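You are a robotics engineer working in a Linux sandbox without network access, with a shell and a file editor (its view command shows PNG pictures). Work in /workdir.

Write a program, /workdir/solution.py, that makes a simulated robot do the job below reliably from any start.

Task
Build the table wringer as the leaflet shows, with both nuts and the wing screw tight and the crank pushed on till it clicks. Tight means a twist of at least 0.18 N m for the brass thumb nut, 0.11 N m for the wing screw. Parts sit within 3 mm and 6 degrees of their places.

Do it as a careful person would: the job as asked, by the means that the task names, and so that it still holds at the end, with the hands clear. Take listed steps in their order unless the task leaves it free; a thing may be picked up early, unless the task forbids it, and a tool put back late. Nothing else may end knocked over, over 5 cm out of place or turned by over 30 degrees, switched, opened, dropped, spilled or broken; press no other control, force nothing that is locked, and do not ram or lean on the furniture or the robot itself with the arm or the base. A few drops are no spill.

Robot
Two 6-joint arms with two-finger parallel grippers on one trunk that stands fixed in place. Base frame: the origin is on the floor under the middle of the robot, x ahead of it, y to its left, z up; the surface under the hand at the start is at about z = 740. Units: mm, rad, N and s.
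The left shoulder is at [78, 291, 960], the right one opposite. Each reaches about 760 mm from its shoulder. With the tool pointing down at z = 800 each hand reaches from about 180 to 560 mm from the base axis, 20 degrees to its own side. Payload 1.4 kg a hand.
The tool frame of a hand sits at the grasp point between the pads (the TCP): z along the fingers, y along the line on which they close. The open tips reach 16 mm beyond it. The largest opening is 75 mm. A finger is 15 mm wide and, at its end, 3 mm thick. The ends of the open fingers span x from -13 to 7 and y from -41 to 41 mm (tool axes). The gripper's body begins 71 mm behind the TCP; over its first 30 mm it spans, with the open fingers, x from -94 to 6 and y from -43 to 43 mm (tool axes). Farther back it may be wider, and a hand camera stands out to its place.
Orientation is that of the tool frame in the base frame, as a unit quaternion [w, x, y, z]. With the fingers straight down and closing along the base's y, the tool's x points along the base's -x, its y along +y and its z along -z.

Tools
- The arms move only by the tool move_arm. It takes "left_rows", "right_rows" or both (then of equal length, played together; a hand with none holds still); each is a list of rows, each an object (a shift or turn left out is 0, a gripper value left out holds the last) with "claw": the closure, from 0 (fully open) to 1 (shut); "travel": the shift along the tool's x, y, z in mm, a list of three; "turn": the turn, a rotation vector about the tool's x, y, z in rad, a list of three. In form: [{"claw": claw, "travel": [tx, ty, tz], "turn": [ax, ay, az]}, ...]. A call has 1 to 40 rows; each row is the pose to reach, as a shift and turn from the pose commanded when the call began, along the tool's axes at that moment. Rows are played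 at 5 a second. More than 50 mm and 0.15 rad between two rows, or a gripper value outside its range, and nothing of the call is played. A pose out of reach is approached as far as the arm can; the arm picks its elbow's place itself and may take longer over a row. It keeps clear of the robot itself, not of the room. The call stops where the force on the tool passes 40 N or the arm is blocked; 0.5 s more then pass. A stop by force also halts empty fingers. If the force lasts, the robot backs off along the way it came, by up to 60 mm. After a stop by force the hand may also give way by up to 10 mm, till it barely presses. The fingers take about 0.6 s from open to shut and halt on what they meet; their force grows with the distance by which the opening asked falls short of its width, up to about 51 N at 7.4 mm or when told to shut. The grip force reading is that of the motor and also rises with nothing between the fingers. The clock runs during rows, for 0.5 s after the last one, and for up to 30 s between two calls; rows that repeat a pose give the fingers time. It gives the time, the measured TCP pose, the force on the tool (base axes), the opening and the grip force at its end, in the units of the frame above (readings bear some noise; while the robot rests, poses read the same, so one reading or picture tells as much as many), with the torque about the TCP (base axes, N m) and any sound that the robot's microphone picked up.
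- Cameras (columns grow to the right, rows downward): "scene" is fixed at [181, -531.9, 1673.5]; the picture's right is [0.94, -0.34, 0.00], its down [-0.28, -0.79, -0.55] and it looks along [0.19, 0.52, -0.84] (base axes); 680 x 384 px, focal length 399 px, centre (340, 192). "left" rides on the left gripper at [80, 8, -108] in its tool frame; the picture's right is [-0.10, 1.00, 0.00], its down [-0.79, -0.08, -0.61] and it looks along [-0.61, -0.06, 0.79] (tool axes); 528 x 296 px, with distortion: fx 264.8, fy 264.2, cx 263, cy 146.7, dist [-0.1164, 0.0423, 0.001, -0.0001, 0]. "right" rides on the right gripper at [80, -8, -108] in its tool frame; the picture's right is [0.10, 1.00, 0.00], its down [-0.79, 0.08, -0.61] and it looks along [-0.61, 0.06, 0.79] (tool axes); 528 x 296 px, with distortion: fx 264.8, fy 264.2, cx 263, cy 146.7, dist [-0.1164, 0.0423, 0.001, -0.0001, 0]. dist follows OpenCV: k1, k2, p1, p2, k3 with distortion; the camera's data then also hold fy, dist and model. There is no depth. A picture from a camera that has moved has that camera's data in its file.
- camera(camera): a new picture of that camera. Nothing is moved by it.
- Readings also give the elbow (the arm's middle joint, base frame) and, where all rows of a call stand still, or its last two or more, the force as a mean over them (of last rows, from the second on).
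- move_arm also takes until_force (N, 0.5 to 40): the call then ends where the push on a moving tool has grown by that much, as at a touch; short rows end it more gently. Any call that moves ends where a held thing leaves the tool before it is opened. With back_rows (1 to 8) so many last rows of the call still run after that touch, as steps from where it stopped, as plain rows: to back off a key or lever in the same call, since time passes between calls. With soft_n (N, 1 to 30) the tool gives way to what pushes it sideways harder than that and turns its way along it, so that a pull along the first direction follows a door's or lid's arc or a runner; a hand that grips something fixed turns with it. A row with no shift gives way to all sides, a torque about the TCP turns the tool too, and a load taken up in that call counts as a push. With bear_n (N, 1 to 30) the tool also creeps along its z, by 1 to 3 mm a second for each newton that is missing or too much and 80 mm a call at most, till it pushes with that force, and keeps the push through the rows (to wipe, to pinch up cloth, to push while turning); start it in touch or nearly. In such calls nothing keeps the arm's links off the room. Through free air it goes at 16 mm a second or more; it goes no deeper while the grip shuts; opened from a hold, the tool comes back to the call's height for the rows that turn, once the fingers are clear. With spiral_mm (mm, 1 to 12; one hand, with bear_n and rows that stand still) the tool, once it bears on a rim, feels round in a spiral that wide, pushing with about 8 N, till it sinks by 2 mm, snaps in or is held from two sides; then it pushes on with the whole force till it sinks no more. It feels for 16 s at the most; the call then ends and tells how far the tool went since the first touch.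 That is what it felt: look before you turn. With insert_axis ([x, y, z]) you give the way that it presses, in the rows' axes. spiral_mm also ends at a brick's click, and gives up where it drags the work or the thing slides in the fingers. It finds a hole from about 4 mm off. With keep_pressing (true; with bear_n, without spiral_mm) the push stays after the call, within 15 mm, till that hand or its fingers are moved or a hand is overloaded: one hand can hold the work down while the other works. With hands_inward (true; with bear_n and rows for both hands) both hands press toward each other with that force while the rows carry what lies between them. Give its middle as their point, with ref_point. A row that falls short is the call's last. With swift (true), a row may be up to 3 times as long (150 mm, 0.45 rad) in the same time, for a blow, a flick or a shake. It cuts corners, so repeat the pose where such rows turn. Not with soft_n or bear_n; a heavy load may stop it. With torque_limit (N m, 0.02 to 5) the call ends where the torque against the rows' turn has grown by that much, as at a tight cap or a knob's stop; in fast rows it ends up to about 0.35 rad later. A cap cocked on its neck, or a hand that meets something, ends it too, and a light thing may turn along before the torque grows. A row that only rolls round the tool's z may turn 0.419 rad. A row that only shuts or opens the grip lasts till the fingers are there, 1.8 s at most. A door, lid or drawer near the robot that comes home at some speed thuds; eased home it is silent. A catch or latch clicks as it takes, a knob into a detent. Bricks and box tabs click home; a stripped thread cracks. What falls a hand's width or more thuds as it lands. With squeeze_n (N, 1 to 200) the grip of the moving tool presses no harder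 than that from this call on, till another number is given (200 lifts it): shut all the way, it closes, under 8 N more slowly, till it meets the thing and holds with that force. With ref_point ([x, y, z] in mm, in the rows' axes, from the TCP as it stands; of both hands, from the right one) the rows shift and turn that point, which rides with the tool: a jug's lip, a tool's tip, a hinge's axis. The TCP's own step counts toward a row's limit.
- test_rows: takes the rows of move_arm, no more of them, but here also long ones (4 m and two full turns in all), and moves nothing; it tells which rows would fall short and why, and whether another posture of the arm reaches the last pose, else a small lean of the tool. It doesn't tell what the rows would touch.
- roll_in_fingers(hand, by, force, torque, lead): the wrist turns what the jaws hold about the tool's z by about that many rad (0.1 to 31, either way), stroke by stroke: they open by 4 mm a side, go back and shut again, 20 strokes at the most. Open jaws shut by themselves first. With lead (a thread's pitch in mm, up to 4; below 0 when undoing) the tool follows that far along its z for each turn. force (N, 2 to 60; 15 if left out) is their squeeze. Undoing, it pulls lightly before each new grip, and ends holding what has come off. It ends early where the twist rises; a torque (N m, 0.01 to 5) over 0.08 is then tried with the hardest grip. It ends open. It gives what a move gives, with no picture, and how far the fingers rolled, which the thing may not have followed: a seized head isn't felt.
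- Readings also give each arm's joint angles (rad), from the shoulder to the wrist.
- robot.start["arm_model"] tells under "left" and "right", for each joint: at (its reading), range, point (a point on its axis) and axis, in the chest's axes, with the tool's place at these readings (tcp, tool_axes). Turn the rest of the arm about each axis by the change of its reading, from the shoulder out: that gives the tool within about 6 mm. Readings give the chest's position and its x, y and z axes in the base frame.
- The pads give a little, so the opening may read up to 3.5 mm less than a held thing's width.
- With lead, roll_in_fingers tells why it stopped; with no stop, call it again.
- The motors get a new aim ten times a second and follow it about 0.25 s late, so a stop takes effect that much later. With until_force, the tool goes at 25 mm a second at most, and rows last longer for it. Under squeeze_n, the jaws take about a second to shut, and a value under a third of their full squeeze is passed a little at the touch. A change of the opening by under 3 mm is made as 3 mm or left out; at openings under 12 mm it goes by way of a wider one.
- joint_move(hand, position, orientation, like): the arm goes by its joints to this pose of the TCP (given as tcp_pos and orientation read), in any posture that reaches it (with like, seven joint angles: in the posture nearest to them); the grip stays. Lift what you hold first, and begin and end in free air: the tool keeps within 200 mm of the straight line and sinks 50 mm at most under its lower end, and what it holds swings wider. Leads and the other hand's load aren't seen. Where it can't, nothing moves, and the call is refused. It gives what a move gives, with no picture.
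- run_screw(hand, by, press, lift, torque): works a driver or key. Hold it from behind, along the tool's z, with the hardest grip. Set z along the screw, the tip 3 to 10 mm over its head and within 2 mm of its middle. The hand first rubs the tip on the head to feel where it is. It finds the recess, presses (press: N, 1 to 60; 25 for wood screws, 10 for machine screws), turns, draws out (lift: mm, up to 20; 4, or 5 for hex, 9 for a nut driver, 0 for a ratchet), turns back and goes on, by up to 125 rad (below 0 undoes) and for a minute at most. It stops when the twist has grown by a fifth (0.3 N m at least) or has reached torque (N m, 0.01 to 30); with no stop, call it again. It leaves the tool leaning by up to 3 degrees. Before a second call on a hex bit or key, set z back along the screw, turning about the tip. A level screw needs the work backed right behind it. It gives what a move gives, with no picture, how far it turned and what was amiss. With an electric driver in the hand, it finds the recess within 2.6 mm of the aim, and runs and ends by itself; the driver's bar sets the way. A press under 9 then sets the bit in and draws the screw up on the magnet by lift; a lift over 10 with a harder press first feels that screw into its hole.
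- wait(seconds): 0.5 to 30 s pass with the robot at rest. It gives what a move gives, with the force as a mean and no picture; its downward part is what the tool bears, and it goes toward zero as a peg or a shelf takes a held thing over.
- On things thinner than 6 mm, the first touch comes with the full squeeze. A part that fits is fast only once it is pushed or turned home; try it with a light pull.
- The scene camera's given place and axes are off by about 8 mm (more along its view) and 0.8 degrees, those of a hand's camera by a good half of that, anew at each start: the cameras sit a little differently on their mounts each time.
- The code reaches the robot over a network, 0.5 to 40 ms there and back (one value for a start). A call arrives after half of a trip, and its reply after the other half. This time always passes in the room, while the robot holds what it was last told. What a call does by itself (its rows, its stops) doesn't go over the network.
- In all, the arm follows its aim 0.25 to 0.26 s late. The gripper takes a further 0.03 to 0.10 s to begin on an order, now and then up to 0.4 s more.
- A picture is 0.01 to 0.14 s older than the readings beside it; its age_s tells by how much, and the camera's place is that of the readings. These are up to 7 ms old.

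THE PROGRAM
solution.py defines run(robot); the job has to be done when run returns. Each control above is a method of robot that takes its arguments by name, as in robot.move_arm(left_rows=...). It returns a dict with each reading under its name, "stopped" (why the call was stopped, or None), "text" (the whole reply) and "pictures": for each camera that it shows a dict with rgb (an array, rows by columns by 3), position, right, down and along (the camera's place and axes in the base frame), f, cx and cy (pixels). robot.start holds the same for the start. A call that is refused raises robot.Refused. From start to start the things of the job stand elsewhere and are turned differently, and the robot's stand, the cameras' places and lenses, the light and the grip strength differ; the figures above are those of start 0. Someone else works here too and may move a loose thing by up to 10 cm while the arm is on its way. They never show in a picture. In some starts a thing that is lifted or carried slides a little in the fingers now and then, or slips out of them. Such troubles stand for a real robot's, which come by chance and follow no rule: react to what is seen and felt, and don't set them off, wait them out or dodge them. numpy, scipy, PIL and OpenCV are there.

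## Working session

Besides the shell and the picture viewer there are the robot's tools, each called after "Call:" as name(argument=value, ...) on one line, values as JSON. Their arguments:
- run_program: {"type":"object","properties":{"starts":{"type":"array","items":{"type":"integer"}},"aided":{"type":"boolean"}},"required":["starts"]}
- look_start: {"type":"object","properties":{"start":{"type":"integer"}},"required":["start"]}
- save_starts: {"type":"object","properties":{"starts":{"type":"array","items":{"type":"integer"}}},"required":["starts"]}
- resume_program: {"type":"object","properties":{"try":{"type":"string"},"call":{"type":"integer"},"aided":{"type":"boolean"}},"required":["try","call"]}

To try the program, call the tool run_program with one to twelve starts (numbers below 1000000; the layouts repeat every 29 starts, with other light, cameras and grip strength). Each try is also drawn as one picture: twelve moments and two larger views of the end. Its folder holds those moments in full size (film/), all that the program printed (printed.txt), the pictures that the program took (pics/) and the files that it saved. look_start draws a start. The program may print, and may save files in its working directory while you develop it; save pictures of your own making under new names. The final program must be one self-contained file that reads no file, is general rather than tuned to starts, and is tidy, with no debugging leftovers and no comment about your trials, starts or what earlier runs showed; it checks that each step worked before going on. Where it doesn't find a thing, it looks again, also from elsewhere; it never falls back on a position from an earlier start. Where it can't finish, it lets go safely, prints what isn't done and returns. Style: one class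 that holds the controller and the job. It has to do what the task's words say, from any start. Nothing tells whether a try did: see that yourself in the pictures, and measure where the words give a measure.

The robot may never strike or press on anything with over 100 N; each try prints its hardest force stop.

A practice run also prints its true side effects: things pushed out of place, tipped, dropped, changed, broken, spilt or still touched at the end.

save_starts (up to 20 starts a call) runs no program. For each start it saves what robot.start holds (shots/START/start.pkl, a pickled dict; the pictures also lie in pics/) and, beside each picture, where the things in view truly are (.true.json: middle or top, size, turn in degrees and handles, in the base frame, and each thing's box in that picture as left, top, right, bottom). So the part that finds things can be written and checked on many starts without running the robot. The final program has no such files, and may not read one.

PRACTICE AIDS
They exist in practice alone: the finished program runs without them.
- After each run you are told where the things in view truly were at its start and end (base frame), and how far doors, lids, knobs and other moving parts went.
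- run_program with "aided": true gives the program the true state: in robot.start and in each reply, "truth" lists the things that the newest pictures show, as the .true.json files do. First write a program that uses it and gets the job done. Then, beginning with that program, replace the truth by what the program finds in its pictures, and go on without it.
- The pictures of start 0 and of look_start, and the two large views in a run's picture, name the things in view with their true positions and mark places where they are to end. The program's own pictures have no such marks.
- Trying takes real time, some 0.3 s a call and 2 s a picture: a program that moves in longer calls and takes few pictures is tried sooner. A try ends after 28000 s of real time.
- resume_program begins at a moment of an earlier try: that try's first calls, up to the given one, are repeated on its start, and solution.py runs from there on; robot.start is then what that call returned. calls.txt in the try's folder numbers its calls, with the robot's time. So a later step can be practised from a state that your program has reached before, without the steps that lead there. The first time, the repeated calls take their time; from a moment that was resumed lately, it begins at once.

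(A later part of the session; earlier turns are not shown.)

```bash
cd /workdir; cat src/a_head.py src/fz_grips.py src/l_hands.py
```

```text
"""Builds the table wringer with two soft arms and their hand cameras.

Every part has a solid model. Models are fitted to the edges in the pictures, and one Kalman
filter keeps both the places of the things and the errors of the arms. Grips and paths are
chosen by checking reach and clearance against the same models. Units are mm, rad, N and s.
"""
import re
from contextlib import suppress
from functools import lru_cache
from itertools import product
from types import SimpleNamespace as Record

import cv2
import numpy as np
from scipy.ndimage import map_coordinates
from scipy.sparse.csgraph import dijkstra
from scipy.spatial.transform import Rotation

DEG = np.pi / 180
TABLE = 740.0
HANDS = ("left", "right")
SIDE = {"left": 1, "right": -1}
OTHER = {"left": "right", "right": "left"}
OPEN = 75.0


class Setback(Exception):
    """A step went wrong, and may be tried again."""


# ---------------------------------------------------------------------------------------------
# How each part may be gripped, and where it belongs.

def grips(points, yaws, tilts, width, depths=(9,), leans=(0,), best=10):
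    """Tool poses in a part's axes that pinch it at a depth beyond the TCP; angles in degrees."""
    k, yaw, tilt, lean, depth = grid(range(len(points)), yaws, tilts, leans, depths)
    at = np.array(points, float)[k]
    poses = (shift(at) @ spin("z", yaw * DEG) @ spin("x", lean * DEG) @ spin("y", -tilt * DEG)
             @ DOWN @ shift(0, 0, -depth))
    return Record(poses=poses, width=width, tilts=tilt, leans=lean, costs=(
        ((tilt - best) / 45) ** 2 + (at[:, 0] / 50) ** 2 + abs(lean) / 30 + (depth - depths[0]) / 4))


def joined(*sets):
    return Record(width=sets[0].width, **{key: np.concatenate([vars(one)[key] for one in sets])
                                          for key in ("poses", "tilts", "leans", "costs")})


def clear_of_crank(choice, opening, back=0):
    """Those of some tool poses at which the fingers, drawn back along x, are clear of the crank."""
    balls = hand_balls("left", opening)
    centres = apply(shift(back, 0, 0) @ choice.poses, balls[:, :3])
    gaps = distance(SHAPES["crank"], centres.reshape(-1, 3)).reshape(len(centres), -1) - balls[:, 3]
    return Record(**{key: value[gaps.min(1) > 2] if np.ndim(value) else value
                     for key, value in vars(choice).items()})


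def two_sided(choice):
    """Grips from above, and their mirror images from below."""
    mirrored = np.diag([1, 1, -1, 1]) @ choice.poses @ np.diag([1, -1, 1, 1])
    return joined(choice, Record(**{**vars(choice), "poses": mirrored}))


def pushes():
    """Tool poses in the crank's axes that put the edge of the shut fingertips on the end of its hub."""
    side, slope, roll = grid(np.arange(-120, 121, 20), np.arange(15, 76, 10), np.arange(0, 360, 30))
    turns = spin("x", side * DEG) @ spin("z", -slope * DEG) @ spin("y", -90 * DEG) @ spin("z", roll * DEG)
    tips = (1, 0, 16) - np.clip(4 * turns[:, 0, :3], -1, 1) * (5.5, 2.8, 0)
    return clear_of_crank(Record(poses=shift(21.4, 0, 0) @ turns @ shift(-tips), costs=slope / 60), 0, 4)


PUSHES = pushes()
TILTS = (-30, -20, -10, 0, 10, 20, 30, 38, 45)
ROLLER_GRIPS = grips([(x, 0, 0) for x in (-40, -20, 0, 20, 40)], (0, 180), TILTS[1:], 44, (4, 9, 12))
GRIPS = {
    "pan": grips([(x, 48.6, 13) for x in (-43, -20, 0, 20, 43)], (0, 180), TILTS[1:], 2.7),
    "bearing": grips([(0, 0, 15)], (90,), TILTS, 25.2, best=0),
    "wooden roller": ROLLER_GRIPS,
    "top roller": ROLLER_GRIPS,
    "block": grips([(0, 0, 21)], (90,), TILTS, 24.8),
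    "spring": grips([(0, 0, 19)], (0,), TILTS, 12, (6,)),
    "beam": grips([(x, 0, 12) for x in (-20, 0, 20)], (0,), TILTS, 54, (7,)),
    "collar": grips([(0, 0, 10.5)], (0,), TILTS[1:], 19, (9.5,)),
    "nut": grips([(0, 0, 13)], (0,), TILTS[1:], 26.7, (7,)),
    "screw": grips([(0, 0, 51.5)], (90,), (-90, -70, -50, -42, 0, 42, 50, 70, 90), 49, (12,), best=0),
    "board": joined(
        grips([(x, 0, 10.5) for x in (-40, -20, 0, 20, 40)], (0,), TILTS[1:], 50, (9.5,)),
        *(grips([(x, 0, 6) for x in (-15, 0, 15)], (0,), (0, 15, 30, 45), 50, (depth,), (-lean, lean))
          for lean, depth in ((25, 2), (28, 0.5)))),
    "guide": grips([(0, 0, 15)], (0,), TILTS, 20.2, (7,)),
    "crank": two_sided(clear_of_crank(grips([(15.4, y, 0) for y in range(21, 42, 4)], (90, -90),
                                            (-45, -38) + TILTS + (50,), 7.5, (9, 12)), 16)),
}


def tugs(points, opening, overs=(3, 6), corner=0, rolls=0):
    """Tool poses with the fingertips as low as some points, and reaching more or less far over them.

    On a square thing with corners this far out, they bite before they reach its middle. A hand that
    is rolled lifts its camera off the table, so that it can lie flatter and reach farther."""
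    k, yaw, tilt, over = grid(range(len(points)), range(0, 360, 10),
                              (-30, -20, -10, 0, 15, 30, 40, 45, 49, 52, 54, 56, 58, 60, 63), overs)
    roll = np.broadcast_to(rolls, len(points))[k]
    tilted = spin("y", -tilt * DEG) @ DOWN @ spin("z", roll * DEG)
    tips = apply(tilted, np.concatenate([finger_cuts(opening, side)[0] for side in SIGNS]))
    poses = (shift(np.array(points)[k]) @ spin("z", yaw * DEG)
             @ shift(over - apply(tilted, finger_cuts(0, 1)[0])[..., 0].max(1), 0, -tips[..., 2].min(1)) @ tilted)
    bite = over + corner * np.sin(abs(45 - yaw % 90) * DEG)
    costs = ((tilt - 10) / 45) ** 2 + 9 * np.maximum(1 - bite / 9, 0) ** 2 + abs(over - 6) / 15 + abs(roll) / 12
    return Record(poses=poses[bite >= 3], costs=costs[bite >= 3], width=opening, manner="pinch")


def pinches(heights, opening, corner=0, rolls=0):
    return [tugs([(0, 0, z) for z in heights], opening, np.arange(-9, 10, 2), corner, rolls)]


def presses(points, opening, toll, manner="press"):
    """Fingertips on top of a flat thing, to draw it along."""
    top = tugs(points, opening, (6,))
    return [Record(poses=top.poses, costs=top.costs + toll, width=opening, manner=manner)]


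def shoves(kind):
    """For each side of a flat thing, fingertips beside it to push it."""
    model, sorts = SHAPES[kind], []
    for way in np.array([(0, 1, 0), (0, -1, 0), (1, 0, 0), (-1, 0, 0)]):
        side = tugs([(0, 0, 3) - way * (model.high + mm) for mm in (12, 19, 28)], 24, (6,))
        square = abs(side.poses[:, :3, 1] @ way) < 0.4
        costs = side.costs + distance(model, apply(side.poses, (0, 0, 16))) / 15 + 2 * abs(way[0])
        sorts.append(Record(poses=side.poses[square], costs=costs[square], width=24, manner="shove", way=way))
    return sorts


# Rough holds on things as they lie, for those that are out of the reach of all proper grips.
TUGS = {
    "pan": [tugs([(x, y, 6) for s in SIGNS for x, y in ((87.5 * s, 0), (0, 48.6 * s))], 30)],
    "bearing": pinches((3, 6), 50, 18), "block": pinches((8, 13, 16, 2.5, 2.5), 46, 18, (0, 0, 0, 28, -28)),
    "nut": pinches((3, 6), 45), "collar": pinches((2.5,), 38), "guide": pinches((5, 10), 40),
    "spring": [tugs([(x, 0, 3) for x in (-45, 0, 45)], 34)],
    "screw": [tugs([(0, 10, 2.5), (0, -8, 2.5)], 74)],
    "crank": [tugs([(10, 0, 3), (15, 30, 3), (45, 60, 3)], 48)],
    "beam": (shoves("beam") + presses([(0, 0, 23)], 38, 2, "press and pinch")
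             + presses([(x, y, 23) for x in (-70, -30, 30, 70) for y in (-12, 0, 12)], 24, 10)),
    "board": shoves("board") + presses([(x, y, 19) for x in range(-40, 41, 20) for y in (-12, 0, 12)], 24, 8),
}
# What a grip costs that is only a last resort.
POOR = 10
# How far a long thing may have swung round between the fingertips.
PIVOTS = about((0, 0, 8), spin("y", np.arange(-90, 91, 30) * DEG))

# The motions that leave a part as it was.
HALF_TURNS, ANY_TURN = spin("z", np.array([0, np.pi])), spin("z", np.arange(24) * 15 * DEG)
ROLLS = spin("x", np.array([0, -9, 9, -17, 17, -24, 24, -31, 31]) * DEG)
ALIKE = {"wooden roller": ROLLS, "top roller": ROLLS, "crank": np.eye(4)[None],
         "collar": ANY_TURN, "nut": ANY_TURN, "guide": ANY_TURN}


def seat(kind, x, y, z, touches, free, drops=(0,), rest=0, bias=0, axis=(0, 0, 1)):
    """A part's place in the frame. It may catch at the heights `touches`, is clear of all at the
    height `free`, and may be let go `drops` above its place and `bias` along x from it; a thread
    holds it up by `rest`."""
    level = np.dot((x, y, z), axis)
    return Record(kind=kind, pose=shift(x, y, z) @ spin("x", -90 * DEG * axis[0]), drops=drops,
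                  touches=np.subtract(touches, level), free=free - level, rest=rest,
                  bias=np.array([bias, 0, 0]), axis=np.array(axis, float))


STEPS = [
    [seat("pan", 0, 0, 14, (176, 118, 88, 37), 234, (0, 8, 16, 25))],
    [seat("bearing", 100 * s, 0, 58, (176,), 228, (20, 30, 40, 50, 60, 70), bias=s) for s in SIGNS],
    [seat("wooden roller", 0, 0, 80, (182, 101), 234, (0, 8))],
    [seat("top roller", 0, 0, 124, (182,), 234)],
    [seat("block", 100 * s, 0, 123.5, (176, 168), 228, (12, 18, 26), bias=s) for s in SIGNS],
    [seat("spring", 0, 0, 145, (176,), 224)],
    [seat("beam", 0, 0, 176, (219,), 234)],
    [seat("collar", *stud, 192, (219,), 234) for stud in STUDS],
    [seat("nut", *stud, 204, (219,), 234, rest=8) for stud in STUDS],
    [seat("screw", 0, 0, 167, (196.1,), 211, rest=9)],
    [seat("board", 0, PIN_Y, 88, (99,), 114), seat("board", 0, -PIN_Y, 88, (118,), 133)],
    [seat("guide", PIN_X * s, -PIN_Y, 100, (118,), 133) for s in SIGNS],
    [seat("crank", 118.5, 0, 80, (138,), 160, axis=(1, 0, 0))],
]
# Shifts along the camera's line of sight, for further tries at a part that catches.
ASIDES = (0, 0, 2.5, -2.5)
# How the parts may be turned in their seats; the crank hangs askew till it is pushed home.
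WOBBLES = {"screw": spin("z", np.arange(-45, 45, 5) * DEG),
           "crank": twist(np.outer(np.arange(-8, 9, 4).repeat(3), (0, 0, 0, DEG, 0, 0))
                          + np.outer((0, 5, 9) * 5, (0, 0, 0, 0, 0, DEG)))}
# How far off their seats the parts may lie that nothing centres.
LOOSE = {"pan": 2.4, "spring": 3.0}
# Where a threaded part is pinched to be turned, the least width that it has there, the angle after
# which it looks the same to the fingers, and the twist (N m) to which it is brought.
PITCH = 1.25
THREADS = {"nut": Record(height=13, depth=7, opening=42, least=21, sector=5 * DEG, twist=0.3),
           "screw": Record(height=51.5, depth=7, opening=64, least=10, sector=90 * DEG, twist=0.25)}

# The frame is too heavy to be carried or dragged, but one end of it can be lifted and swung round.
# From these stations (x, yaw and a range of y) the arms reach all of its seats.
STATIONS = np.array([flat(x, y, yaw * DEG) for x, yaws, first, last in (
    (350, (35, 215), -140, 10), (350, (46, 226), -140, 120), (350, (55, 235), -180, 220),
    (364, (28,), -130, 240), (378, (34, 214), -130, 10), (378, (45, 225), -180, 240),
    (378, (55, 64, 235, 244), -180, 70), (406, (35, 215), 30, 240), (406, (46, 226), -180, 10),
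    (406, (57, 237), -180, 70), (436, (50, 230), -200, -150), (436, (35, 215), 130, 240))
    for yaw in yaws for y in range(first, last + 1, 25)])
CHEEKS = np.array([(100.0, 0, 0), (-100.0, 0, 0)])
CHEEK_GRIPS = (grips([(100, 17 * s, 160) for s in SIGNS], (90, -90), (0, 20, 35), 15),
               grips([(100, 0, 160)], (0, 180), (0, 20, 35), 53.2))
HEAVE = 30
FOOTPRINT, WORK_ZONE = (-124.6, 115, 69.3), (-155, 205, 100)
LANDMARKS = skin("frame", 14)[::4]
FIXTURES = ("leaflet", "cradle", "holder")


def apart(poses, others):
    """For two stacks of the frame's poses, how far its two cheeks have to go from one to the other."""
    a, b = ((apply(T, CHEEKS) @ (1, 1j, 0)).astype("c8") for T in (poses, others))
    return abs(a[:, None, 0] - b[:, 0]) + abs(a[:, None, 1] - b[:, 1])


def swinging(end, angle, shares):
    """The frame's motion while one end swings; it turns on the leading corner of the other."""
    x, y = np.where(end > 0, FOOTPRINT[0], FOOTPRINT[1]), 55 * end * np.sign(angle)
    return about(np.stack([x, y, 0 * x], -1), spin("z", angle * shares))


def thing_at(kind, pose):
    return Record(kind=kind, model=SHAPES[kind], pose=pose, hand=None, seat=None, sits=False,
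                  lost=False, unsure=False, askew=False, begun=False, snags=0)


# The things to be found, the larger ones first, and the first views of each hand.
GROUPS = [{"beam": 1, "pan": 1, "wooden roller": 1, "spring": 1}, {"top roller": 1},
          {"board": 2, "crank": 1},
          {"holder": 1, "screw": 1, "block": 2, "bearing": 2, "nut": 2, "guide": 2, "collar": 2}]
VIEWS = [(240, 480, 1020, 20, 3), (330, 480, 1060, 15, 15), (330, 400, 1025, 85, 0),
         (330, 200, 1025, 60, 0), (330, 120, 1060, -15, 15), (240, 130, 1020, -20, 3),
         (330, 330, 1025, -80, 0), (300, 520, 1020, -60, 0)]


CELLS = np.stack(grid(np.arange(170, 730, 20), np.arange(-720, 721, 20), TABLE + 8), 1)
    # -- picking up and putting down ------------------------------------------------------------

    def approach(self, hand, target, tolerance=1.2, tries=3, step=4.0):
        """Goes slowly to a pose, and makes up for what the readings say is missing."""
        if not self.move(hand, [self.backed(target, 16), target], (12, step), hold=1, until_force=26):
            self.mishaps[hand].append(target)
            raise self.halted(hand)
        for _ in range(tries):
            miss = target[:3, 3] - self.tool(hand)[:3, 3]
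            if norm(miss) < tolerance:
                break
            self.play(hand, [shift(0.6 * miss * min(1, 4 / norm(miss))) @ self.order[hand]], hold=1)
        if norm((target - self.tool(hand))[:3, 3]) > 10:
            self.mishaps[hand].append(target)
            self.move(hand, self.backed(self.tool(hand), 20), 8)
            raise Setback(f"the {hand} hand does not get to where it was sent")

    def pick(self, thing, leg):
        hand, width = leg.hand, GRIPS[thing.kind].width
        turn = inv(leg.start.pose) @ leg.start.poses[leg.first]

        def target():
            return thing.pose @ turn @ leg.grip

        openings = np.minimum(width + np.array([24, 17, 10, 7]), OPEN)
        room = [self.clearance(hand, np.array([target(), self.backed(target(), 20)]), w, [thing]).min()
                for w in openings]
        opening = openings[np.argmax(np.minimum(room, 5))]
        self.travel(hand, self.backed(target(), 40), opening)
        self.find_again(thing, hand)
        self.approach(hand, target(), 1.8, 2)
        self.set_fingers(hand, 0)
        if not width - 4.5 < self.width(hand) < width + 2.5:
            self.set_fingers(hand, opening)
            self.move(hand, self.backed(target(), 40), 10)
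            self.doubt(thing, 12, 0.15)
            self.mishaps[hand].append(target())
            raise Setback(f"the grip on the {thing.kind} missed")
        held = inv(self.tool(hand)) @ thing.pose @ turn
        slip = untwist(held @ leg.grip) * (1, 0, 1, 0, 1, 0)
        thing.held = thing.gripped = twist(slip) @ inv(leg.grip)
        if not thing.seat:
            thing.home = self.resting(thing, thing.pose)
        thing.hand, thing.seat, thing.askew, thing.grip, self.load[hand] = hand, None, False, leg.grip, thing
        self.move(hand, shift(leg.start.way[1:]) @ target(), [8] + [20] * (len(leg.start.way) - 2))
        fit = self.check_load(hand, self.look(hand))
        if fit.share < 0.4 and fit.count > 40 and thing.model.radius > 70:
            self.move(hand, self.raised(hand, self.tool(hand), 25), 8)
            if self.check_load(hand, self.look(hand)).share < 0.4:
                thing.askew = True
                raise Setback(f"the {thing.kind} can't be made out in the fingers")

    def press(self, hand):
        """Bears down with the fingertips; gives how far it had to aim below them."""
        before = self.reply[hand + "_force"][2]
        for mm in range(6, 25, 3):
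            self.play(hand, [shift(0, 0, -3 if mm > 6 else -6) @ self.order[hand]], hold=1)
            if self.reply[hand + "_force"][2] > max(before, 0) + 7:
                break
        return mm

    def tug(self, thing, choices):
        """Brings a thing that has no proper grip to a better place, by a rough hold."""
        best = min(choices, key=lambda choice: choice.cost + min(self.cost_there(thing, choice.way), 8))
        hand, sort, grip = best.hand, best.sort, inv(thing.pose) @ best.tool
        self.travel(hand, self.backed(best.tool, 35), sort.width)
        self.find_again(thing, hand)
        tool = thing.pose @ grip
        self.approach(hand, tool, 1.8, 2)
        self.mishaps[hand].append(tool)
        path = np.array([best.up, best.way + best.up, best.way])
        if "press" in sort.manner:
            tool = shift(0, 0, -self.press(hand)) @ tool
        if "pinch" in sort.manner:
            self.set_fingers(hand, 0, squeeze_n=20)
        if sort.manner != "pinch":
            path = path + np.outer((0, 9, 3), unit(best.way))
        if self.width(hand) > 0.6 or thing.kind in ("pan", "beam"):
            self.move(hand, shift(path) @ tool, (6, 8, 6))
            thing.pose = shift(best.way) @ thing.pose
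        self.set_fingers(hand, sort.width, squeeze_n=200)
        self.move(hand, self.backed(self.tool(hand), np.array([[15], [70]])), (6, 15))
        thing.lost = True
        self.collect([self.look(hand)])
        self.recover()

    def find_again(self, thing, hand):
        """Measures the thing that a hand is about to take; failing that, from elsewhere."""
        self.settle(hand)
        self.loosen(thing, 1.5, 1.5 / thing.model.radius)
        corners = apply(thing.pose, thing.model.corners)
        fit = self.locate(self.look(hand), thing, 0.65, insist=True)
        if not fit.good:
            here, opening = self.truly(hand, self.order[hand]), self.opening[hand]
            pic = self.look_at(apply(thing.pose, thing.model.points), [hand])
            fit = self.locate(pic, thing, 0.65, insist=True)
            fit.good = fit.good or (thing.begun and thing.model.radius > 60 and self.fit_askew(pic, thing))
            self.travel(hand, here, opening)
            self.settle(hand)
        if not fit.good:
            thing.lost = True
        if thing.lost or norm(apply(thing.pose, thing.model.corners) - corners).max() > 25:
            raise Setback(f"the {thing.kind} is not where it was")

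    def check_load(self, hand, pic):
        """Finds how the thing sits in the fingers; tells whether it could be made out."""
        thing, back, others = self.load[hand], inv(self.mount[hand]), self.occluders(pic, self.load[hand])
        J = untwist(inv(thing.gripped) @ twist(1e-4 * np.eye(6)) @ thing.gripped).T / 1e-4
        spread = J @ np.diag(np.array([1.5, 0.3, 1.2, 0.012, 0.04, 0.012]) ** 2) @ J.T + thing.model.slack
        fit = fit_edges(pic, thing.model, back @ thing.gripped, spread, others, back @ thing.held,
                        (5, 3, 2.5))
        rad = 1.5 / np.clip(thing.model.radius, 40, 60)
        for poor, mm, turns in ((0.75, 1.5, rad * np.arange(-10, 11)), (0.65, 1.5, rad * np.arange(-20, 21, 2)),
                                (0.55, 3, np.arange(-1.2, 1.2, 0.015))):
            if fit.share < poor:
                x, z, turn = grid(np.arange(-9, 9.1, mm), np.arange(-4.5, 15.1, mm), turns)
                slides = inv(thing.held) @ shift(x, 0, z) @ about((0, 0, 8), spin("y", turn)) @ thing.held
                other = seek(pic, thing.model, back @ thing.held, slides, spread, others)
                if other.share > max(fit.share + 0.15, 0.74):
                    fit, thing.gripped = other, self.mount[hand] @ other.T
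        if fit.share > 0.6:
            thing.held, thing.askew = self.mount[hand] @ fit.T, False
        return fit

    def let_go(self, hand, pose, slack, doubt=(2.0, 0.03)):
        """Opens the fingers and draws back; the thing is then expected at a pose."""
        thing = self.load[hand]
        self.set_fingers(hand, self.width(hand) + slack + 2)
        thing.pose, thing.hand, self.load[hand] = pose, None, None
        self.doubt(thing, *doubt)
        tool = self.truly(hand, self.order[hand])
        self.move(hand, [self.backed(tool, 14), self.backed(tool, 38)], [6, 15], hold=1)
        self.settle(hand)

    def set_down(self, thing, place, pose):
        """Lays a thing down level; one that has turned too far in the fingers, on its lowest edge."""
        hand, hover = thing.hand, shift(place.way[-1]) @ pose @ thing.grip
        self.travel(hand, self.raised(hand, hover, 0.6 * thing.model.radius) if thing.askew else hover)
        self.settle(hand)
        self.check_load(hand, self.look(hand))
        target = pose @ inv(thing.held)
        if thing.askew or not self.feasible(hand, np.array([target, self.backed(target, 35)]), 0.01):
            target = pose @ thing.grip
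            low = [apply(T, thing.model.corners)[:, 2].min() for T in (pose, target @ thing.held)]
            target = shift(0, 0, max(low[0] - low[1], 0)) @ target
        if not (self.move(hand, shift(0, 0, 12) @ target, 12, hold=0, until_force=26) or thing.askew):
            self.mishaps[hand].append(target)
            raise self.halted(hand)
        self.move(hand, shift(0, 0, -1) @ target, 4, hold=1, until_force=26)
        self.let_go(hand, place.pose, 10, (3, 0.05))
        thing.lost, thing.askew = not self.locate(self.look(hand), thing).good and thing.askew, False

    def feasible(self, hand, tools, margin=0.04):
        """Whether a hand, as it is, can take all of some poses."""
        return (self.reach(hand, tools).min() > margin
                and self.clearance(hand, tools, self.width(hand), alone=True).min() > 0)

    def put_back(self, thing):
        """Sets a thing down where it was taken from, or else on any place that the grip allows."""
        for place in [thing.home] + self.stopovers(thing):
            for pose in place.poses:
                if (self.feasible(thing.hand, shift(place.way) @ pose @ thing.grip)
                        and self.headroom(thing, pose[None])[0] > 1
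                        and not self.shunned(thing.hand, pose @ thing.grip) > 2.5):
                    return self.set_down(thing, place, pose)
        raise Setback(f"there is no place to put down the {thing.kind}")
```

```bash
cd /workdir; cat src/i_motion.py src/j_plan.py
```

```text
    # -- moving: an order is a pose as the motors read it, all other poses are true ones --------

    def call(self, control, **arguments):
        try:
            self.reply = getattr(self.robot, control)(**arguments)
        except self.robot.Refused as refusal:
            raise Setback(f"a move was refused: {refusal}") from None
        self.clicked |= any(sound in str(self.reply.get("heard")) for sound in ("click", "snap"))
        return self.reply

    def reading(self, hand):
        T = shift(self.reply[hand + "_tcp_pos"])
        T[:3, :3] = Rotation.from_quat(np.roll(self.reply[hand + "_orientation"], -1)).as_matrix()
        return T

    def width(self, hand):
        return self.reply[hand + "_width"]

    def truly(self, hand, order):
        return true_tool(hand, inverse(hand, order)[0], self.errors[hand])

    def tool(self, hand):
        return self.truly(hand, self.reading(hand))

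    def aim(self, hand, T, rounds=3):
        """The order that brings the tool to a pose."""
        order = T
        for _ in range(rounds):
            q = inverse(hand, order)[0]
            order = T @ inv(true_tool(hand, q, self.errors[hand])) @ forward(hand, q)
        return order

    def posture(self, hand, T):
        """The angles that a pose needs, and how far they stay from their limits, as read and truly."""
        q, margin = inverse(hand, self.aim(hand, T, 1))
        return q, np.minimum(margin, (JOINT_LIMITS - abs(q + self.errors[hand][OFFSET])).min(-1))

    def reach(self, hand, T):
        return self.posture(hand, T)[1]

    def play(self, hand, orders, opening=None, hold=2, **options):
        """Plays orders as rows; tells whether they ran to their end.

        A row that falls a little short ends a call, and the next call goes on from there."""
        orders = list(orders) + [orders[-1]] * hold
        for _ in range(24):
            steps = untwist(inv(self.order[hand]) @ np.array(orders[:40])).round(6)
            count = int(np.argmax(np.r_[norm(steps[:, 3:]) > 2.3, True]))
            rows = [{"travel": v[:3].tolist(), "turn": v[3:].tolist()} for v in steps[:count]]
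            if opening is not None:
                self.opening[hand] = opening
                rows[0]["claw"] = float(1 - opening / OPEN)
            if self.call("move_arm", **{hand + "_rows": rows}, **options)["stopped"]:
                break
            short = re.search(r"\(row (\d+):.*?short by ([\d.]+) mm and ([\d.]+) rad", self.reply["text"])
            count, mm, rad = map(float, short.groups()) if short else (count, 0, 0)
            last, orders = orders[int(count) - 1], orders[int(count):]
            miss = untwist(inv(last) @ self.reading(hand))
            shares = np.minimum((mm, rad) / (norm(miss.reshape(2, 3)) + 1e-6), 1)
            self.order[hand] = last @ twist(miss * shares.repeat(3))
            if mm > 30 or rad > 0.3 or norm(miss[:3]) > 60:
                break
            if short:
                orders = self.line(self.order[hand], [T for T in orders if not np.allclose(T, last)], 48)
            if not orders:
                return True
        self.order[hand] = self.reading(hand)
        if "passed its limit" in str(self.reply["stopped"]):
            self.jolted.add(hand)
        if self.load[hand] and "left the tool" in str(self.reply["stopped"]):
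            self.lose(hand)
        return False

    def halted(self, hand):
        self.jolted.add(hand)
        return Setback(f"the {hand} hand was stopped: {self.reply['stopped'] or 'it falls short'}")

    def lose(self, hand):
        """Notes that a thing has fallen from the fingers, or has turned over between them."""
        thing, self.load[hand] = self.load[hand], None
        self.set_fingers(hand, 0)
        if self.width(hand) > 3:
            thing.askew, self.load[hand] = True, thing
        else:
            thing.pose, thing.hand, thing.lost = self.tool(hand) @ thing.held, None, True
        raise Setback(f"the {thing.kind} slipped in the fingers")

    def line(self, start, orders, step):
        """Rows from one order through others, at most `step` apart."""
        rows = [start]
        for order, mm in zip(orders, np.broadcast_to(step, len(orders))):
            v = untwist(inv(rows[-1]) @ order)
            count = max(norm(v[:3]) / mm, norm(v[3:]) / min(0.11, mm / 120), 1)
            rows += list(between(rows[-1], order, int(np.ceil(count))))
        return rows[1:]

    def move(self, hand, poses, step=25.0, **options):
        """Goes straight through one or more poses."""
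        orders = self.aim(hand, np.reshape(poses, (-1, 4, 4)))
        return self.play(hand, self.line(self.order[hand], orders, step), **options)

    def settle(self, hand):
        """In free air the reading tells where the order truly leads."""
        reading = self.reading(hand)
        near = norm((reading - self.order[hand])[:3, 3]) < 7
        self.order[hand] = between(self.order[hand], reading, 2)[0] if near else reading

    def relax(self, hand):
        """Takes the strain out of an arm that holds something fixed."""
        self.play(hand, self.line(self.order[hand], [shift(0, 0, -1) @ self.reading(hand)], 6))

    def set_fingers(self, hand, opening, **options):
        self.play(hand, [self.order[hand]], float(np.clip(opening, 0, OPEN)), hold=1, **options)

    def look(self, hand):
        pic = picture(self.robot.camera(camera=hand)["pictures"][hand])
        pic.hand, pic.q = hand, inverse(hand, pic.given @ inv(self.given[hand]))[0]
        pic.hidden = hand_mask(pic, self.mount[hand], self.width(hand))
        return pic

    # -- clearance and paths --------------------------------------------------------------------

    def balls(self, hand, tools, opening):
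        """The centres (for each tool pose) and the radii of the balls round a hand and its arm."""
        own, frames = hand_balls(hand, round(opening)), links(hand, inverse(hand, tools)[0])
        arm = np.stack([apply(frames[link], centre) for link, centre, _ in ARM_BALLS], -2)
        return (np.concatenate([apply(tools, own[:, :3]), arm], -2),
                np.r_[own[:, 3], [radius for *_, radius in ARM_BALLS]])

    def gaps(self, points, but=()):
        """How far points (in groups) are from the things on the table."""
        gap = np.full(points.shape[:-1], FAR)
        low, high = points.min(-2), points.max(-2)
        for thing in self.things:
            if thing.hand or thing.lost or any(thing is other for other in but):
                continue
            corners = apply(thing.pose, thing.model.corners)
            a, b = corners.min(0) - FAR, corners.max(0) + FAR
            rows = np.flatnonzero(((high > a) & (low < b)).all(-1))
            i, j = np.nonzero(((points[rows] > a) & (points[rows] < b)).all(-1))
            near = rows[i], j
            gap[near] = np.minimum(gap[near], distance(thing.model, apply(inv(thing.pose), points[near])))
        return gap

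    def clearance(self, hand, tools, opening, but=(), load=None, alone=False):
        """The least gap round the hand, and what it holds, at each of a stack of poses."""
        centres, radii = self.balls(hand, tools, opening)
        if load:
            points = apply(PIVOTS @ load.held if load.askew else load.held, skin(load.kind)).reshape(-1, 3)
            centres = np.concatenate([centres, apply(tools, points)], 1)
            radii = np.r_[radii, np.zeros(len(points))]
        x, y, z = np.moveaxis(centres, -1, 0)
        body = np.min([np.maximum(np.maximum(x - 173, z - 872), abs(y) - 500), np.hypot(x - 30, y) - 70,
                       np.maximum(np.hypot(x - 60, abs(y) - 300) - 75, z - 1040)], 0)
        camera = apply(inv(links(hand, inverse(hand, tools)[0])[0]) @ tools, (87, 0, -117))
        floor = (z - np.minimum(radii, 13)).min(1) - TABLE
        gap = np.min([(self.gaps(centres, but) - radii).min(1), 3 * (body - radii).min(1),
                      2 * (norm(camera[:, :2]) - 65), floor + 5 * np.clip(floor - 1, 0, 1)], 0)
        if alone:
            return gap
        others, sizes = self.balls(OTHER[hand], self.tool(OTHER[hand]), OPEN)
        others = others[sizes > 20][None, :, None] - centres[:, None, radii > 20]
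        return np.minimum(gap, (norm(others) - 115).min((1, 2)))

    def route(self, hand, goal, wanted):
        """Rows on a clear way to a pose, or None. Two trees of paths grow till they meet.

        Away from both ends the gap has to grow to the one wanted, the faster the wider that is."""
        load = self.load[hand]
        opening = self.width(hand) if load else self.opening[hand]
        ends = np.array([self.truly(hand, self.order[hand]), goal])
        room = self.clearance(hand, ends, opening, load=load)
        q = inverse(hand, np.array([self.order[hand], self.aim(hand, goal)]))[0]
        start, end = np.clip(q, -JOINT_LIMITS, JOINT_LIMITS)

        def extend(a, b):
            q = np.linspace(a, b, int(joint_span(a, b) / 18) + 2)[1:]
            tools = true_tool(hand, q, self.errors[hand])
            gap = self.clearance(hand, tools, opening, load=load)
            away = norm(tools[:, None, :3, 3] - ends[:, :3, 3])
            clear = gap >= np.minimum((np.minimum(room, 12) - 2 + min(wanted, 26) / 50 * away).min(1), wanted)
            return Record(q=q[:np.argmin(np.r_[clear, False])], gap=gap, whole=clear.all())

        trees, path = ([[start]], [[end]]), [start, end] if extend(start, end).whole else None
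        for turn, target in enumerate(self.postures(hand, start, end) if path is None else ()):
            for tree in trees[::1 - 2 * (turn % 2)]:
                chain = tree[np.argmin(joint_span(np.array([c[-1] for c in tree]), target))]
                grown = extend(chain[-1], target)
                if not len(grown.q):
                    break
                target = grown.q[-1 if grown.whole else len(grown.q) * 2 // 3]
                tree.append(chain + [target])
            else:
                if grown.whole:
                    path = trees[0][-1] + trees[1][-1][-2::-1]
                    break
        if path is None:
            return None
        for _ in range(24 * (len(path) > 2)):
            i, j = sorted(self.random.choice(len(path) - 1, 2, replace=False))
            a, b = (path[k] + (path[k + 1] - path[k]) * self.random.random() for k in (i, j))
            if extend(a, b).whole:
                path = path[:i + 1] + [a, b] + path[j + 1:]
        q = np.concatenate([[start]] + [np.linspace(a, b, int(joint_span(a, b) / 12) + 2)[1:]
                                        for a, b in zip(path, path[1:])])
        return self.pace(hand, q, self.clearance(hand, true_tool(hand, q, self.errors[hand]),
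                                                 opening, load=load))

    def postures(self, hand, start, end, count=300):
        """Random joint angles above the way between two postures, the first ones near to it."""
        share = np.clip(self.random.uniform(-0.4, 1.4, (count, 1)), 0, 1)
        spread = np.minimum(0.4 + np.arange(count) / 80, 1.6)[:, None]
        noise = self.random.normal(size=(count, 6)) * spread * (40, 40, 0, 0.2, 0.2, 0.35)
        noise[:, 2] = self.random.uniform(20, 260, count)
        q = inverse(hand, shift(noise[:, :3]) @ forward(hand, start + share * (end - start))
                    @ twist(noise * (0, 0, 0, 1, 1, 1)))[0]
        q[:, 3] = np.minimum(q[:, 3], 1.45 - max(self.errors[hand][3], 0))
        return q[self.reach(hand, true_tool(hand, q, self.errors[hand])) > 0.05]

    @staticmethod
    def pace(hand, q, gap):
        """Spreads rows over a path of joint angles, the closer the less room there is."""
        tools = forward(hand, q)
        v = untwist(inv(tools[:-1]) @ tools[1:])
        step = np.clip(1.3 * np.minimum(gap[1:], gap[:-1]), 12, 44)
        rows = np.r_[0, np.cumsum(np.maximum(norm(v[:, :3]) / step, norm(v[:, 3:]) / 0.1) + 1e-6)]
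        at = np.linspace(0, rows[-1], int(rows[-1]) + 2)[1:]
        return forward(hand, np.stack([np.interp(at, rows, joint) for joint in q.T], 1))

    def travel(self, hand, goal, opening=None):
        """Goes to a pose in free air; the other hand makes room first."""
        if norm(self.reading(OTHER[hand])[:3, 3] - PARKED[OTHER[hand]][:3, 3]) > 60:
            self.go(OTHER[hand], PARKED[OTHER[hand]])
        self.go(hand, goal, opening)

    def roomy(self, hand, tool, openings):
        """The nearest pose at or above a pose where the fingers have room to change their opening."""
        stops = np.array([tool] + [self.raised(hand, tool, mm) for mm in (15, 30, 45, 65)])
        room = np.min([self.clearance(hand, stops, w) for w in np.linspace(*openings, 7)], 0)
        best = np.argmax(np.where(self.reach(hand, stops) > 0.01, np.minimum(room, 8), -FAR))
        return stops[best] if best else tool

    def go(self, hand, goal, opening=None):
        """The fingers narrow as the hand sets out, and widen as it arrives."""
        stop, narrow = goal, None if opening is None else min(opening, self.opening[hand])
        if narrow != opening:
            stop = self.roomy(hand, goal, (narrow, opening))
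        elif opening is not None:
            here = self.truly(hand, self.order[hand])
            start = self.roomy(hand, here, (self.opening[hand], opening))
            if start is not here:
                self.move(hand, start, 12, hold=0)
            self.opening[hand] = opening
        for wanted in (36, 22, 13, 6)[not self.load[hand]:]:
            rows = self.route(hand, stop, wanted)
            if rows is not None:
                break
        else:
            raise Setback(f"the {hand} hand finds no clear way")
        if not self.play(hand, self.line(self.order[hand], rows, 48), narrow, 2 * (narrow == opening)):
            raise self.halted(hand)
        if narrow != opening:
            self.set_fingers(hand, opening)
        if stop is not goal:
            self.move(hand, goal, 12)

    # -- choosing grips, and ways to bring a part from one place to another ---------------------

    @staticmethod
    def resting(thing, pose, cost=0.0):
        """A place from which a thing is lifted, or on which it is set down."""
        poses = pose @ ALIKE.get(thing.kind, HALF_TURNS)
        return Record(pose=pose, poses=poses, ends=poses, cost=cost, costs=np.zeros(len(poses)),
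                      way=np.outer((0, 15, 35, 55), (0, 0, 1)), slack=10, allowed=True, finesse=0, wary=False)

    def headroom(self, thing, poses):
        """The least gap round a thing that is lifted straight from each of some poses."""
        lifts = shift(0, 0, np.arange(22, 100, 22))[:, None] @ poses
        return self.gaps(apply(lifts.reshape(-1, 4, 4), skin(thing.kind, 20)), [thing]).reshape(
            len(lifts), len(poses), -1).min((0, 2))

    def source(self, thing):
        """The place where a thing is now: in the frame, on the table, or there under another."""
        place = self.resting(thing, thing.pose)
< truncated lines 285-289 >
... np.arange(12) * 30 * DEG)
            asides = np.c_[length * np.cos(heading), length * np.sin(heading), 0 * length + 6]
            way = apply(shift(asides[:, None] * np.linspace(0.2, 1, 5)[:, None]).reshape(-1, 4, 4)
                        @ thing.pose, skin(thing.kind, 20))
            room = self.gaps(way, [thing]).reshape(len(asides), -1).min(1)
            best = np.argmax(np.minimum(room, 3) + np.minimum(
                self.headroom(thing, shift(asides) @ thing.pose), 12) / 2 - length / 100)
            place.way = np.r_[np.outer((0, 0.3), asides[best]), asides[best] + place.way]
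        elif min(norm((thing.pose[:3, 3] - shoulder(hand))[:2]) for hand in HANDS) > 560:
            place.way = place.way[:3]
        return place

    def seating(self, spot, wary=False):
        """The place of a part in the frame; a wary hand also seeks a good view of the frame."""
        pose, axis = self.frame.pose @ spot.pose, self.frame.pose[:3, :3] @ spot.axis
        swings = np.arange(-90, 91, 10) * DEG
        turns = {"screw": ANY_TURN, "crank": spin("x", swings)}.get(
            spot.kind, ALIKE.get(spot.kind, HALF_TURNS))
        k, drop = grid(range(len(turns)), spot.drops)
        ends = pose @ turns[k]
        way = np.outer(np.linspace(0, spot.free, int(spot.free / 18) + 2), axis)
        allowed = abs(GRIPS["screw"].tilts) <= 50 if spot.kind == "screw" else True
        return Record(pose=pose, poses=shift(np.outer(drop, axis)) @ ends, ends=ends, cost=0.0,
                      costs=4 * swings[k] ** 2 if spot.kind == "crank" else drop / 45, way=way,
                      slack=6, allowed=allowed, finesse=5, wary=wary and spot.kind != "crank")

    @staticmethod
    def backed(tools, mm):
        """Tool poses drawn back upward, as far as that is square to the fingers' closing."""
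        across = tools[..., :3, 1]
        return shift(mm * unit((0, 0, 1) - across * across[..., 2:])) @ tools

    def raised(self, hand, tool, mm):
        """A tool pose drawn back upward; where the arm can't keep its attitude, it leans outward."""
        tool = self.backed(tool, mm)
        tips = apply(tool, (0, 0, 16))
        axis = np.cross(unit((tips - shoulder(hand)) * (1, 1, 0)), (0, 0, 1))
        leaning = about(tips, twist(np.outer(np.arange(0, 36, 5) * DEG, np.r_[0, 0, 0, axis]))) @ tool
        return leaning[np.argmax(np.minimum(self.reach(hand, leaning), 0.05))]

    def poor_view(self, hand, tools):
        """A cost for tool poses from which the camera sees little of the frame, or sees it flatly."""
        x, y, z = np.moveaxis(apply(inv(tools @ self.mount[hand]) @ self.frame.pose, LANDMARKS), -1, 0)
        seen = (abs(x) < z) & (abs(y) < 0.55 * z) & (y < np.maximum(abs(x) - 0.15 * z, 0))
        tilt = -np.arcsin(tools[..., 2, 0]) / DEG
        return 2.5 * np.maximum(1 - seen.mean(-1) / 0.35, 0) + 2.5 * (np.maximum(tilt - 5, 0) / 25) ** 2

    def shunned(self, hand, tools):
        """A cost for tool poses like those at which something has gone wrong before."""
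        cost = np.zeros(tools.shape[:-2])
        for tool in self.mishaps[hand]:
            miss = tools - tool
            cost += 3 * np.maximum(1 - norm(miss[..., :3, 3]) / 60 - norm(norm(miss[..., :3, :3])) / 1.2, 0)
        return cost

    def rate(self, thing, place, exact=True):
        """Finds what each grip costs at a place, for each hand, and in which of its poses."""
        grip, kept = GRIPS[thing.kind], (thing.pose, thing.hand)
        thing.pose, thing.hand = place.pose, None
        drop = norm(place.poses[:, :3, 3] - place.ends[:, :3, 3])[:, None]
        share = np.maximum(1 - drop / np.maximum(norm(place.way), 1e-6), 0)
        tools = (shift(share[..., None] * place.way) @ place.poses[:, None])[:, None] @ grip.poses[:, None]
        costs = []
        for hand in HANDS:
            ends = np.stack([tools[:, :, 0], tools[:, :, -1], self.backed(tools[:, :, 0], 35)])
            q, margin = self.posture(hand, ends)
            margin, bend = margin.min(0), q[..., 2].min(0) - FOREARM_BEND
            cost = np.where((margin > 0.01) & place.allowed, place.costs[:, None] + grip.costs / 2
                            + 2 * np.maximum(1 - margin / 0.2, 0) ** 2 + POOR * (margin < 0.04)
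                            + place.finesse * np.maximum(1 - bend / 0.95, 0) ** 1.5
                            + self.shunned(hand, tools[:, :, 0]), np.inf)
            if place.wary:
                cost[cost < np.inf] += self.poor_view(hand, tools[cost < np.inf, -2])
            if exact:
                self.add_clearance(hand, thing, tools, cost, grip.width + place.slack)
            else:
                low = apply(tools[:, :, 0], hand_balls(hand, round(grip.width))[::3, :3])[..., 2].min(-1)
                cost[low < TABLE + 2] = np.inf
            costs.append(cost)
        thing.pose, thing.hand = kept
        place.rated, place.best, place.exact = np.min(costs, 1), np.argmin(costs, 1), exact
        return place

    def add_clearance(self, hand, thing, tools, cost, opening):
        """Adds a cost for lack of room, wherever that may decide between the poses of a grip."""
        done = np.zeros(cost.shape, bool)
        while True:
            best = cost.argmin(0), np.arange(cost.shape[1])
            todo = ~done[best] & np.isfinite(cost[best])
            if not todo.any():
                return
            pick = best[0][todo], best[1][todo]
            paths = np.concatenate([tools[pick], *(self.backed(tools[pick][:, :1], mm)
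                                                   for mm in (15, 35))], 1)
            gap = self.clearance(hand, paths[:, 0], opening, [thing], alone=True)
            gap[self.clearance(hand, paths[:, 0], opening, alone=True) < 1] = -FAR
            clear = gap > -0.5
            if clear.any():
                rest = self.clearance(hand, paths[clear, 1:].reshape(-1, 4, 4), opening, [thing], alone=True)
                gap[clear] = np.minimum(gap[clear], rest.reshape(clear.sum(), -1).min(1))
            cost[pick] += np.where(gap > -0.5, 3 * np.maximum(1 - gap / 7, 0) ** 2 + POOR * (gap < 1.5), np.inf)
            done[pick] = True

    def pick_cost(self, thing):
        return self.rate(thing, self.source(thing)).rated.min()

    def holds_of(self, thing, sort, hand):
        """The better rough holds of one sort that a hand has, each as its cost, the hand and its pose."""
        tools, found = thing.pose @ inv(LYING.get(thing.kind, np.eye(4))) @ sort.poses, []
        margin = self.reach(hand, np.stack([tools, self.backed(tools, 35)])).min(0)
        costs = sort.costs + 3 * np.maximum(1 - margin / 0.12, 0) ** 2 + self.shunned(hand, tools)
        order = np.argsort(np.where(margin > 0.01, costs, np.inf))[:(margin > 0.01).sum()]
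        for chunk in np.array_split(order, len(order) // 150 + 1):
            if len(chunk) and len(found) < 80:
                gaps = np.min([self.clearance(hand, self.backed(tools[chunk], mm), sort.width, alone=True)
                               for mm in (0, 15, 35)], 0)
                found += [(costs[k] + 3 * max(1 - gap / 7, 0) ** 2, hand, tools[k])
                          for k, gap in zip(chunk, gaps) if gap > 1]
        return found

    def tug_ways(self, thing, sort, hand, tool, lift):
        """The better shifts along the table that a roughly held thing has room for."""
        length, heading = grid(np.arange(30, 241, 30), np.arange(24) * 15 * DEG)
        ways = np.c_[length * np.cos(heading), length * np.sin(heading), 0 * length]
        steps = shift(ways[:, None] * np.r_[1:9, 8][:, None] / 8 + np.outer(np.arange(9) < 8, (0, 0, lift)))
        points = apply(thing.pose, skin(thing.kind, 16))
        room = self.gaps(apply(steps, points).reshape(-1, len(points), 3), [thing]).min(1).reshape(-1, 9)
        now, away = self.gaps(points[None], [thing]).min(), norm(steps[..., :3, 3])
        good = (room > np.minimum(now - 2 + away / 10, 18)).all(1) & (room[:, -1] > 15)
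        good &= apply_planes(self.table, apply(steps[:, -1], points)).max(1) < -10
        good &= self.reach(hand, steps @ tool).min(1) > 0.01
        if sort.manner == "shove":
            good &= (ways @ thing.pose[:3, :3] @ sort.way > 0.92 * length) & (length < 130)
        xy = apply(steps[:, -1] @ thing.pose, thing.model.middle)[:, :2]
        wish = np.maximum(abs(norm(xy - shoulder(hand)[:2]) - 370) - 90, 0) / 25 + length / 150 + lift / 18
        wish += np.maximum(260 - xy[:, 0], 0) / 20 - np.minimum(room[:, -1], 45) / 30
        wish += self.shunned(hand, steps[:, -1] @ tool)
        order, found = np.argsort(np.where(good, wish, np.inf))[:good.sum()], []
        for k in order:
            if len(found) < 12:
                gap = self.clearance(hand, steps[k] @ tool, sort.width, [thing], alone=True)
                if (gap > np.minimum(away[k] / 10, 6)).all():
                    found.append(Record(cost=wish[k], way=ways[k], up=np.array([0, 0, lift]),
                                        sort=sort, hand=hand, tool=tool))
        return found

    def tug_choices(self, thing):
        """The ways in which a thing can be moved by the best rough hold of each sort."""
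        for sort in () if thing.seat else TUGS.get(thing.kind, ()):
            holds, tried = [hold for hand in HANDS for hold in self.holds_of(thing, sort, hand)], []
            for cost, hand, tool in sorted(holds, key=lambda hold: hold[0]):
                if len(tried) < 5 and all(norm((tool - other)[:3, :3].ravel()) > 0.3 for other in tried):
                    tried.append(tool)
                    ways = [way for lift in ((0,) if thing.model.radius > 70 else (7, 55))
                            for way in self.tug_ways(thing, sort, hand, tool, lift)]
                    for way in ways:
                        way.cost += cost / 3
                        yield way
                    if ways:
                        break

    def handy(self, thing, soon=False):
        """Whether a hand can get hold of a thing; if it is to be soon, after one rough shift at most."""
        return np.isfinite(self.pick_cost(thing)) or any(
            not soon or np.isfinite(self.cost_there(thing, way.way)) for way in self.tug_choices(thing))

    def cost_there(self, thing, way):
        """What picking a thing up would cost once it has been shifted."""
        kept, thing.pose = thing.pose, shift(way) @ thing.pose
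        cost, thing.pose = self.pick_cost(thing), kept
        return cost

    def free_spots(self, thing, keep_clear=(), room=22, spacing=30):
        """Poses on the table where a thing has room, with the room that it has there."""
        folds = FOLDS.get(thing.kind, 2)
        turns = np.arange(0, 2 * np.pi / folds - 0.01, spacing * DEG) if folds else [0]
        x, y, yaw = grid(np.arange(190, 640, spacing), np.arange(-600, 601, spacing), turns)
        lying = FLIPPED_CRANK if thing.pose[2, 2] < -0.9 else LYING.get(thing.kind, np.eye(4))
        poses = flat(x, y, yaw) @ shift(-apply(lying, thing.model.middle) * (1, 1, 0)) @ lying
        points = apply(lying, skin(thing.kind, 20)) * (1, 1, 0) + (0, 0, 8)
        points = apply(poses @ inv(lying), np.unique(points.round(), axis=0))
        gap = np.minimum(self.gaps(points, [thing]), 10 - apply_planes(self.table, points)).min(1)
        for frames, zone in keep_clear:
            for frame in frames:
                gap = np.minimum(gap, outside(apply(inv(frame), points), zone).min(1) - 5)
        good = gap > room
        if good.any():
            good[good] = self.headroom(thing, poses[good]) > min(room, 15)
        return poses[good], gap[good]

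    def perches(self, thing):
        """Places on top of the screw's holder, where a finger can get under a board's edge."""
        poses = self.all_of("holder")[0].pose @ spin("z", np.arange(4) * 90 * DEG) @ shift(0, 12, 37.5)
        gaps = self.gaps(apply(poses, thing.model.points[::8]), [thing] + self.all_of("holder"))
        return [self.resting(thing, pose, 0.5) for pose in poses[gaps.min(1) > 10]]

    def stopovers(self, thing, room=22, spacing=30):
        """Places on which a thing may be set down to be gripped anew."""
        poses, gap = self.free_spots(thing, (), room, spacing)
        xy = apply(poses, thing.model.middle)[:, :2]
        spans = np.array([norm(xy - shoulder(hand)[:2]) for hand in HANDS])
        places, taken, toll = [], np.zeros(len(poses), bool), 0.5 if self.movable(thing) else POOR / 2
        for wish in (spans.max(0), abs(spans[0] - 330), spans.max(0), abs(spans[1] - 330)) * 3:
            if not taken.all():
                k = np.argmin(np.where(taken, np.inf, wish - 2 * np.minimum(gap, 45)))
                here = (norm(xy - xy[k]) < 1) & ~taken
                places += [self.resting(thing, pose, toll + max(22 - size, 0) / 4)
                           for pose, size in zip(poses[here], gap[here])]
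                taken |= norm(xy - xy[k]) < 50
        return places + (self.perches(thing) if thing.kind == "board" else [])

    def chain(self, thing, places):
        """The cheapest way from the first of some places to the second: its cost and its legs."""
        while True:
            rated = np.array([place.rated.ravel() + place.cost for place in places])
            legs = rated[:, None] + rated + 2
            costs, before = dijkstra(legs.min(-1), indices=0, return_predecessors=True)
            if before[1] < 0:
                return np.inf, []
            chain = [1]
            while chain[0]:
                chain.insert(0, before[chain[0]])
            if all(places[k].exact for k in chain):
                break
            for k in chain:
                if not places[k].exact:
                    self.rate(thing, places[k])
        found = []
        for a, b in zip(chain, chain[1:]):
            side, k = np.unravel_index(legs[a, b].argmin(), places[a].rated.shape)
            found.append(Record(hand=HANDS[side], grip=GRIPS[thing.kind].poses[k], cost=legs[a, b].min(),
                                start=places[a], first=places[a].best[side, k],
                                end=places[b], last=places[b].best[side, k]))
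        return costs[1], found

    def plan(self, thing, goal, direct=False):
        """The legs (hand, grip, from, to) that bring a thing to a place at the least cost."""
        places = [self.rate(thing, self.source(thing)), self.rate(thing, goal)]
        if not np.isfinite(goal.rated).any():
            raise Setback(f"the place of the {thing.kind} is out of reach")
        cost, legs = self.chain(thing, places)
        for enough, room, spacing in () if direct else ((4.6 + goal.wary, 22, 30), (2 * POOR, 9, 15)):
            if cost > enough:
                places += [self.rate(thing, place, False) for place in self.stopovers(thing, room, spacing)]
                cost, legs = self.chain(thing, places)
        if not legs:
            raise Setback(f"no grips lead the {thing.kind} to its place")
        return legs
```

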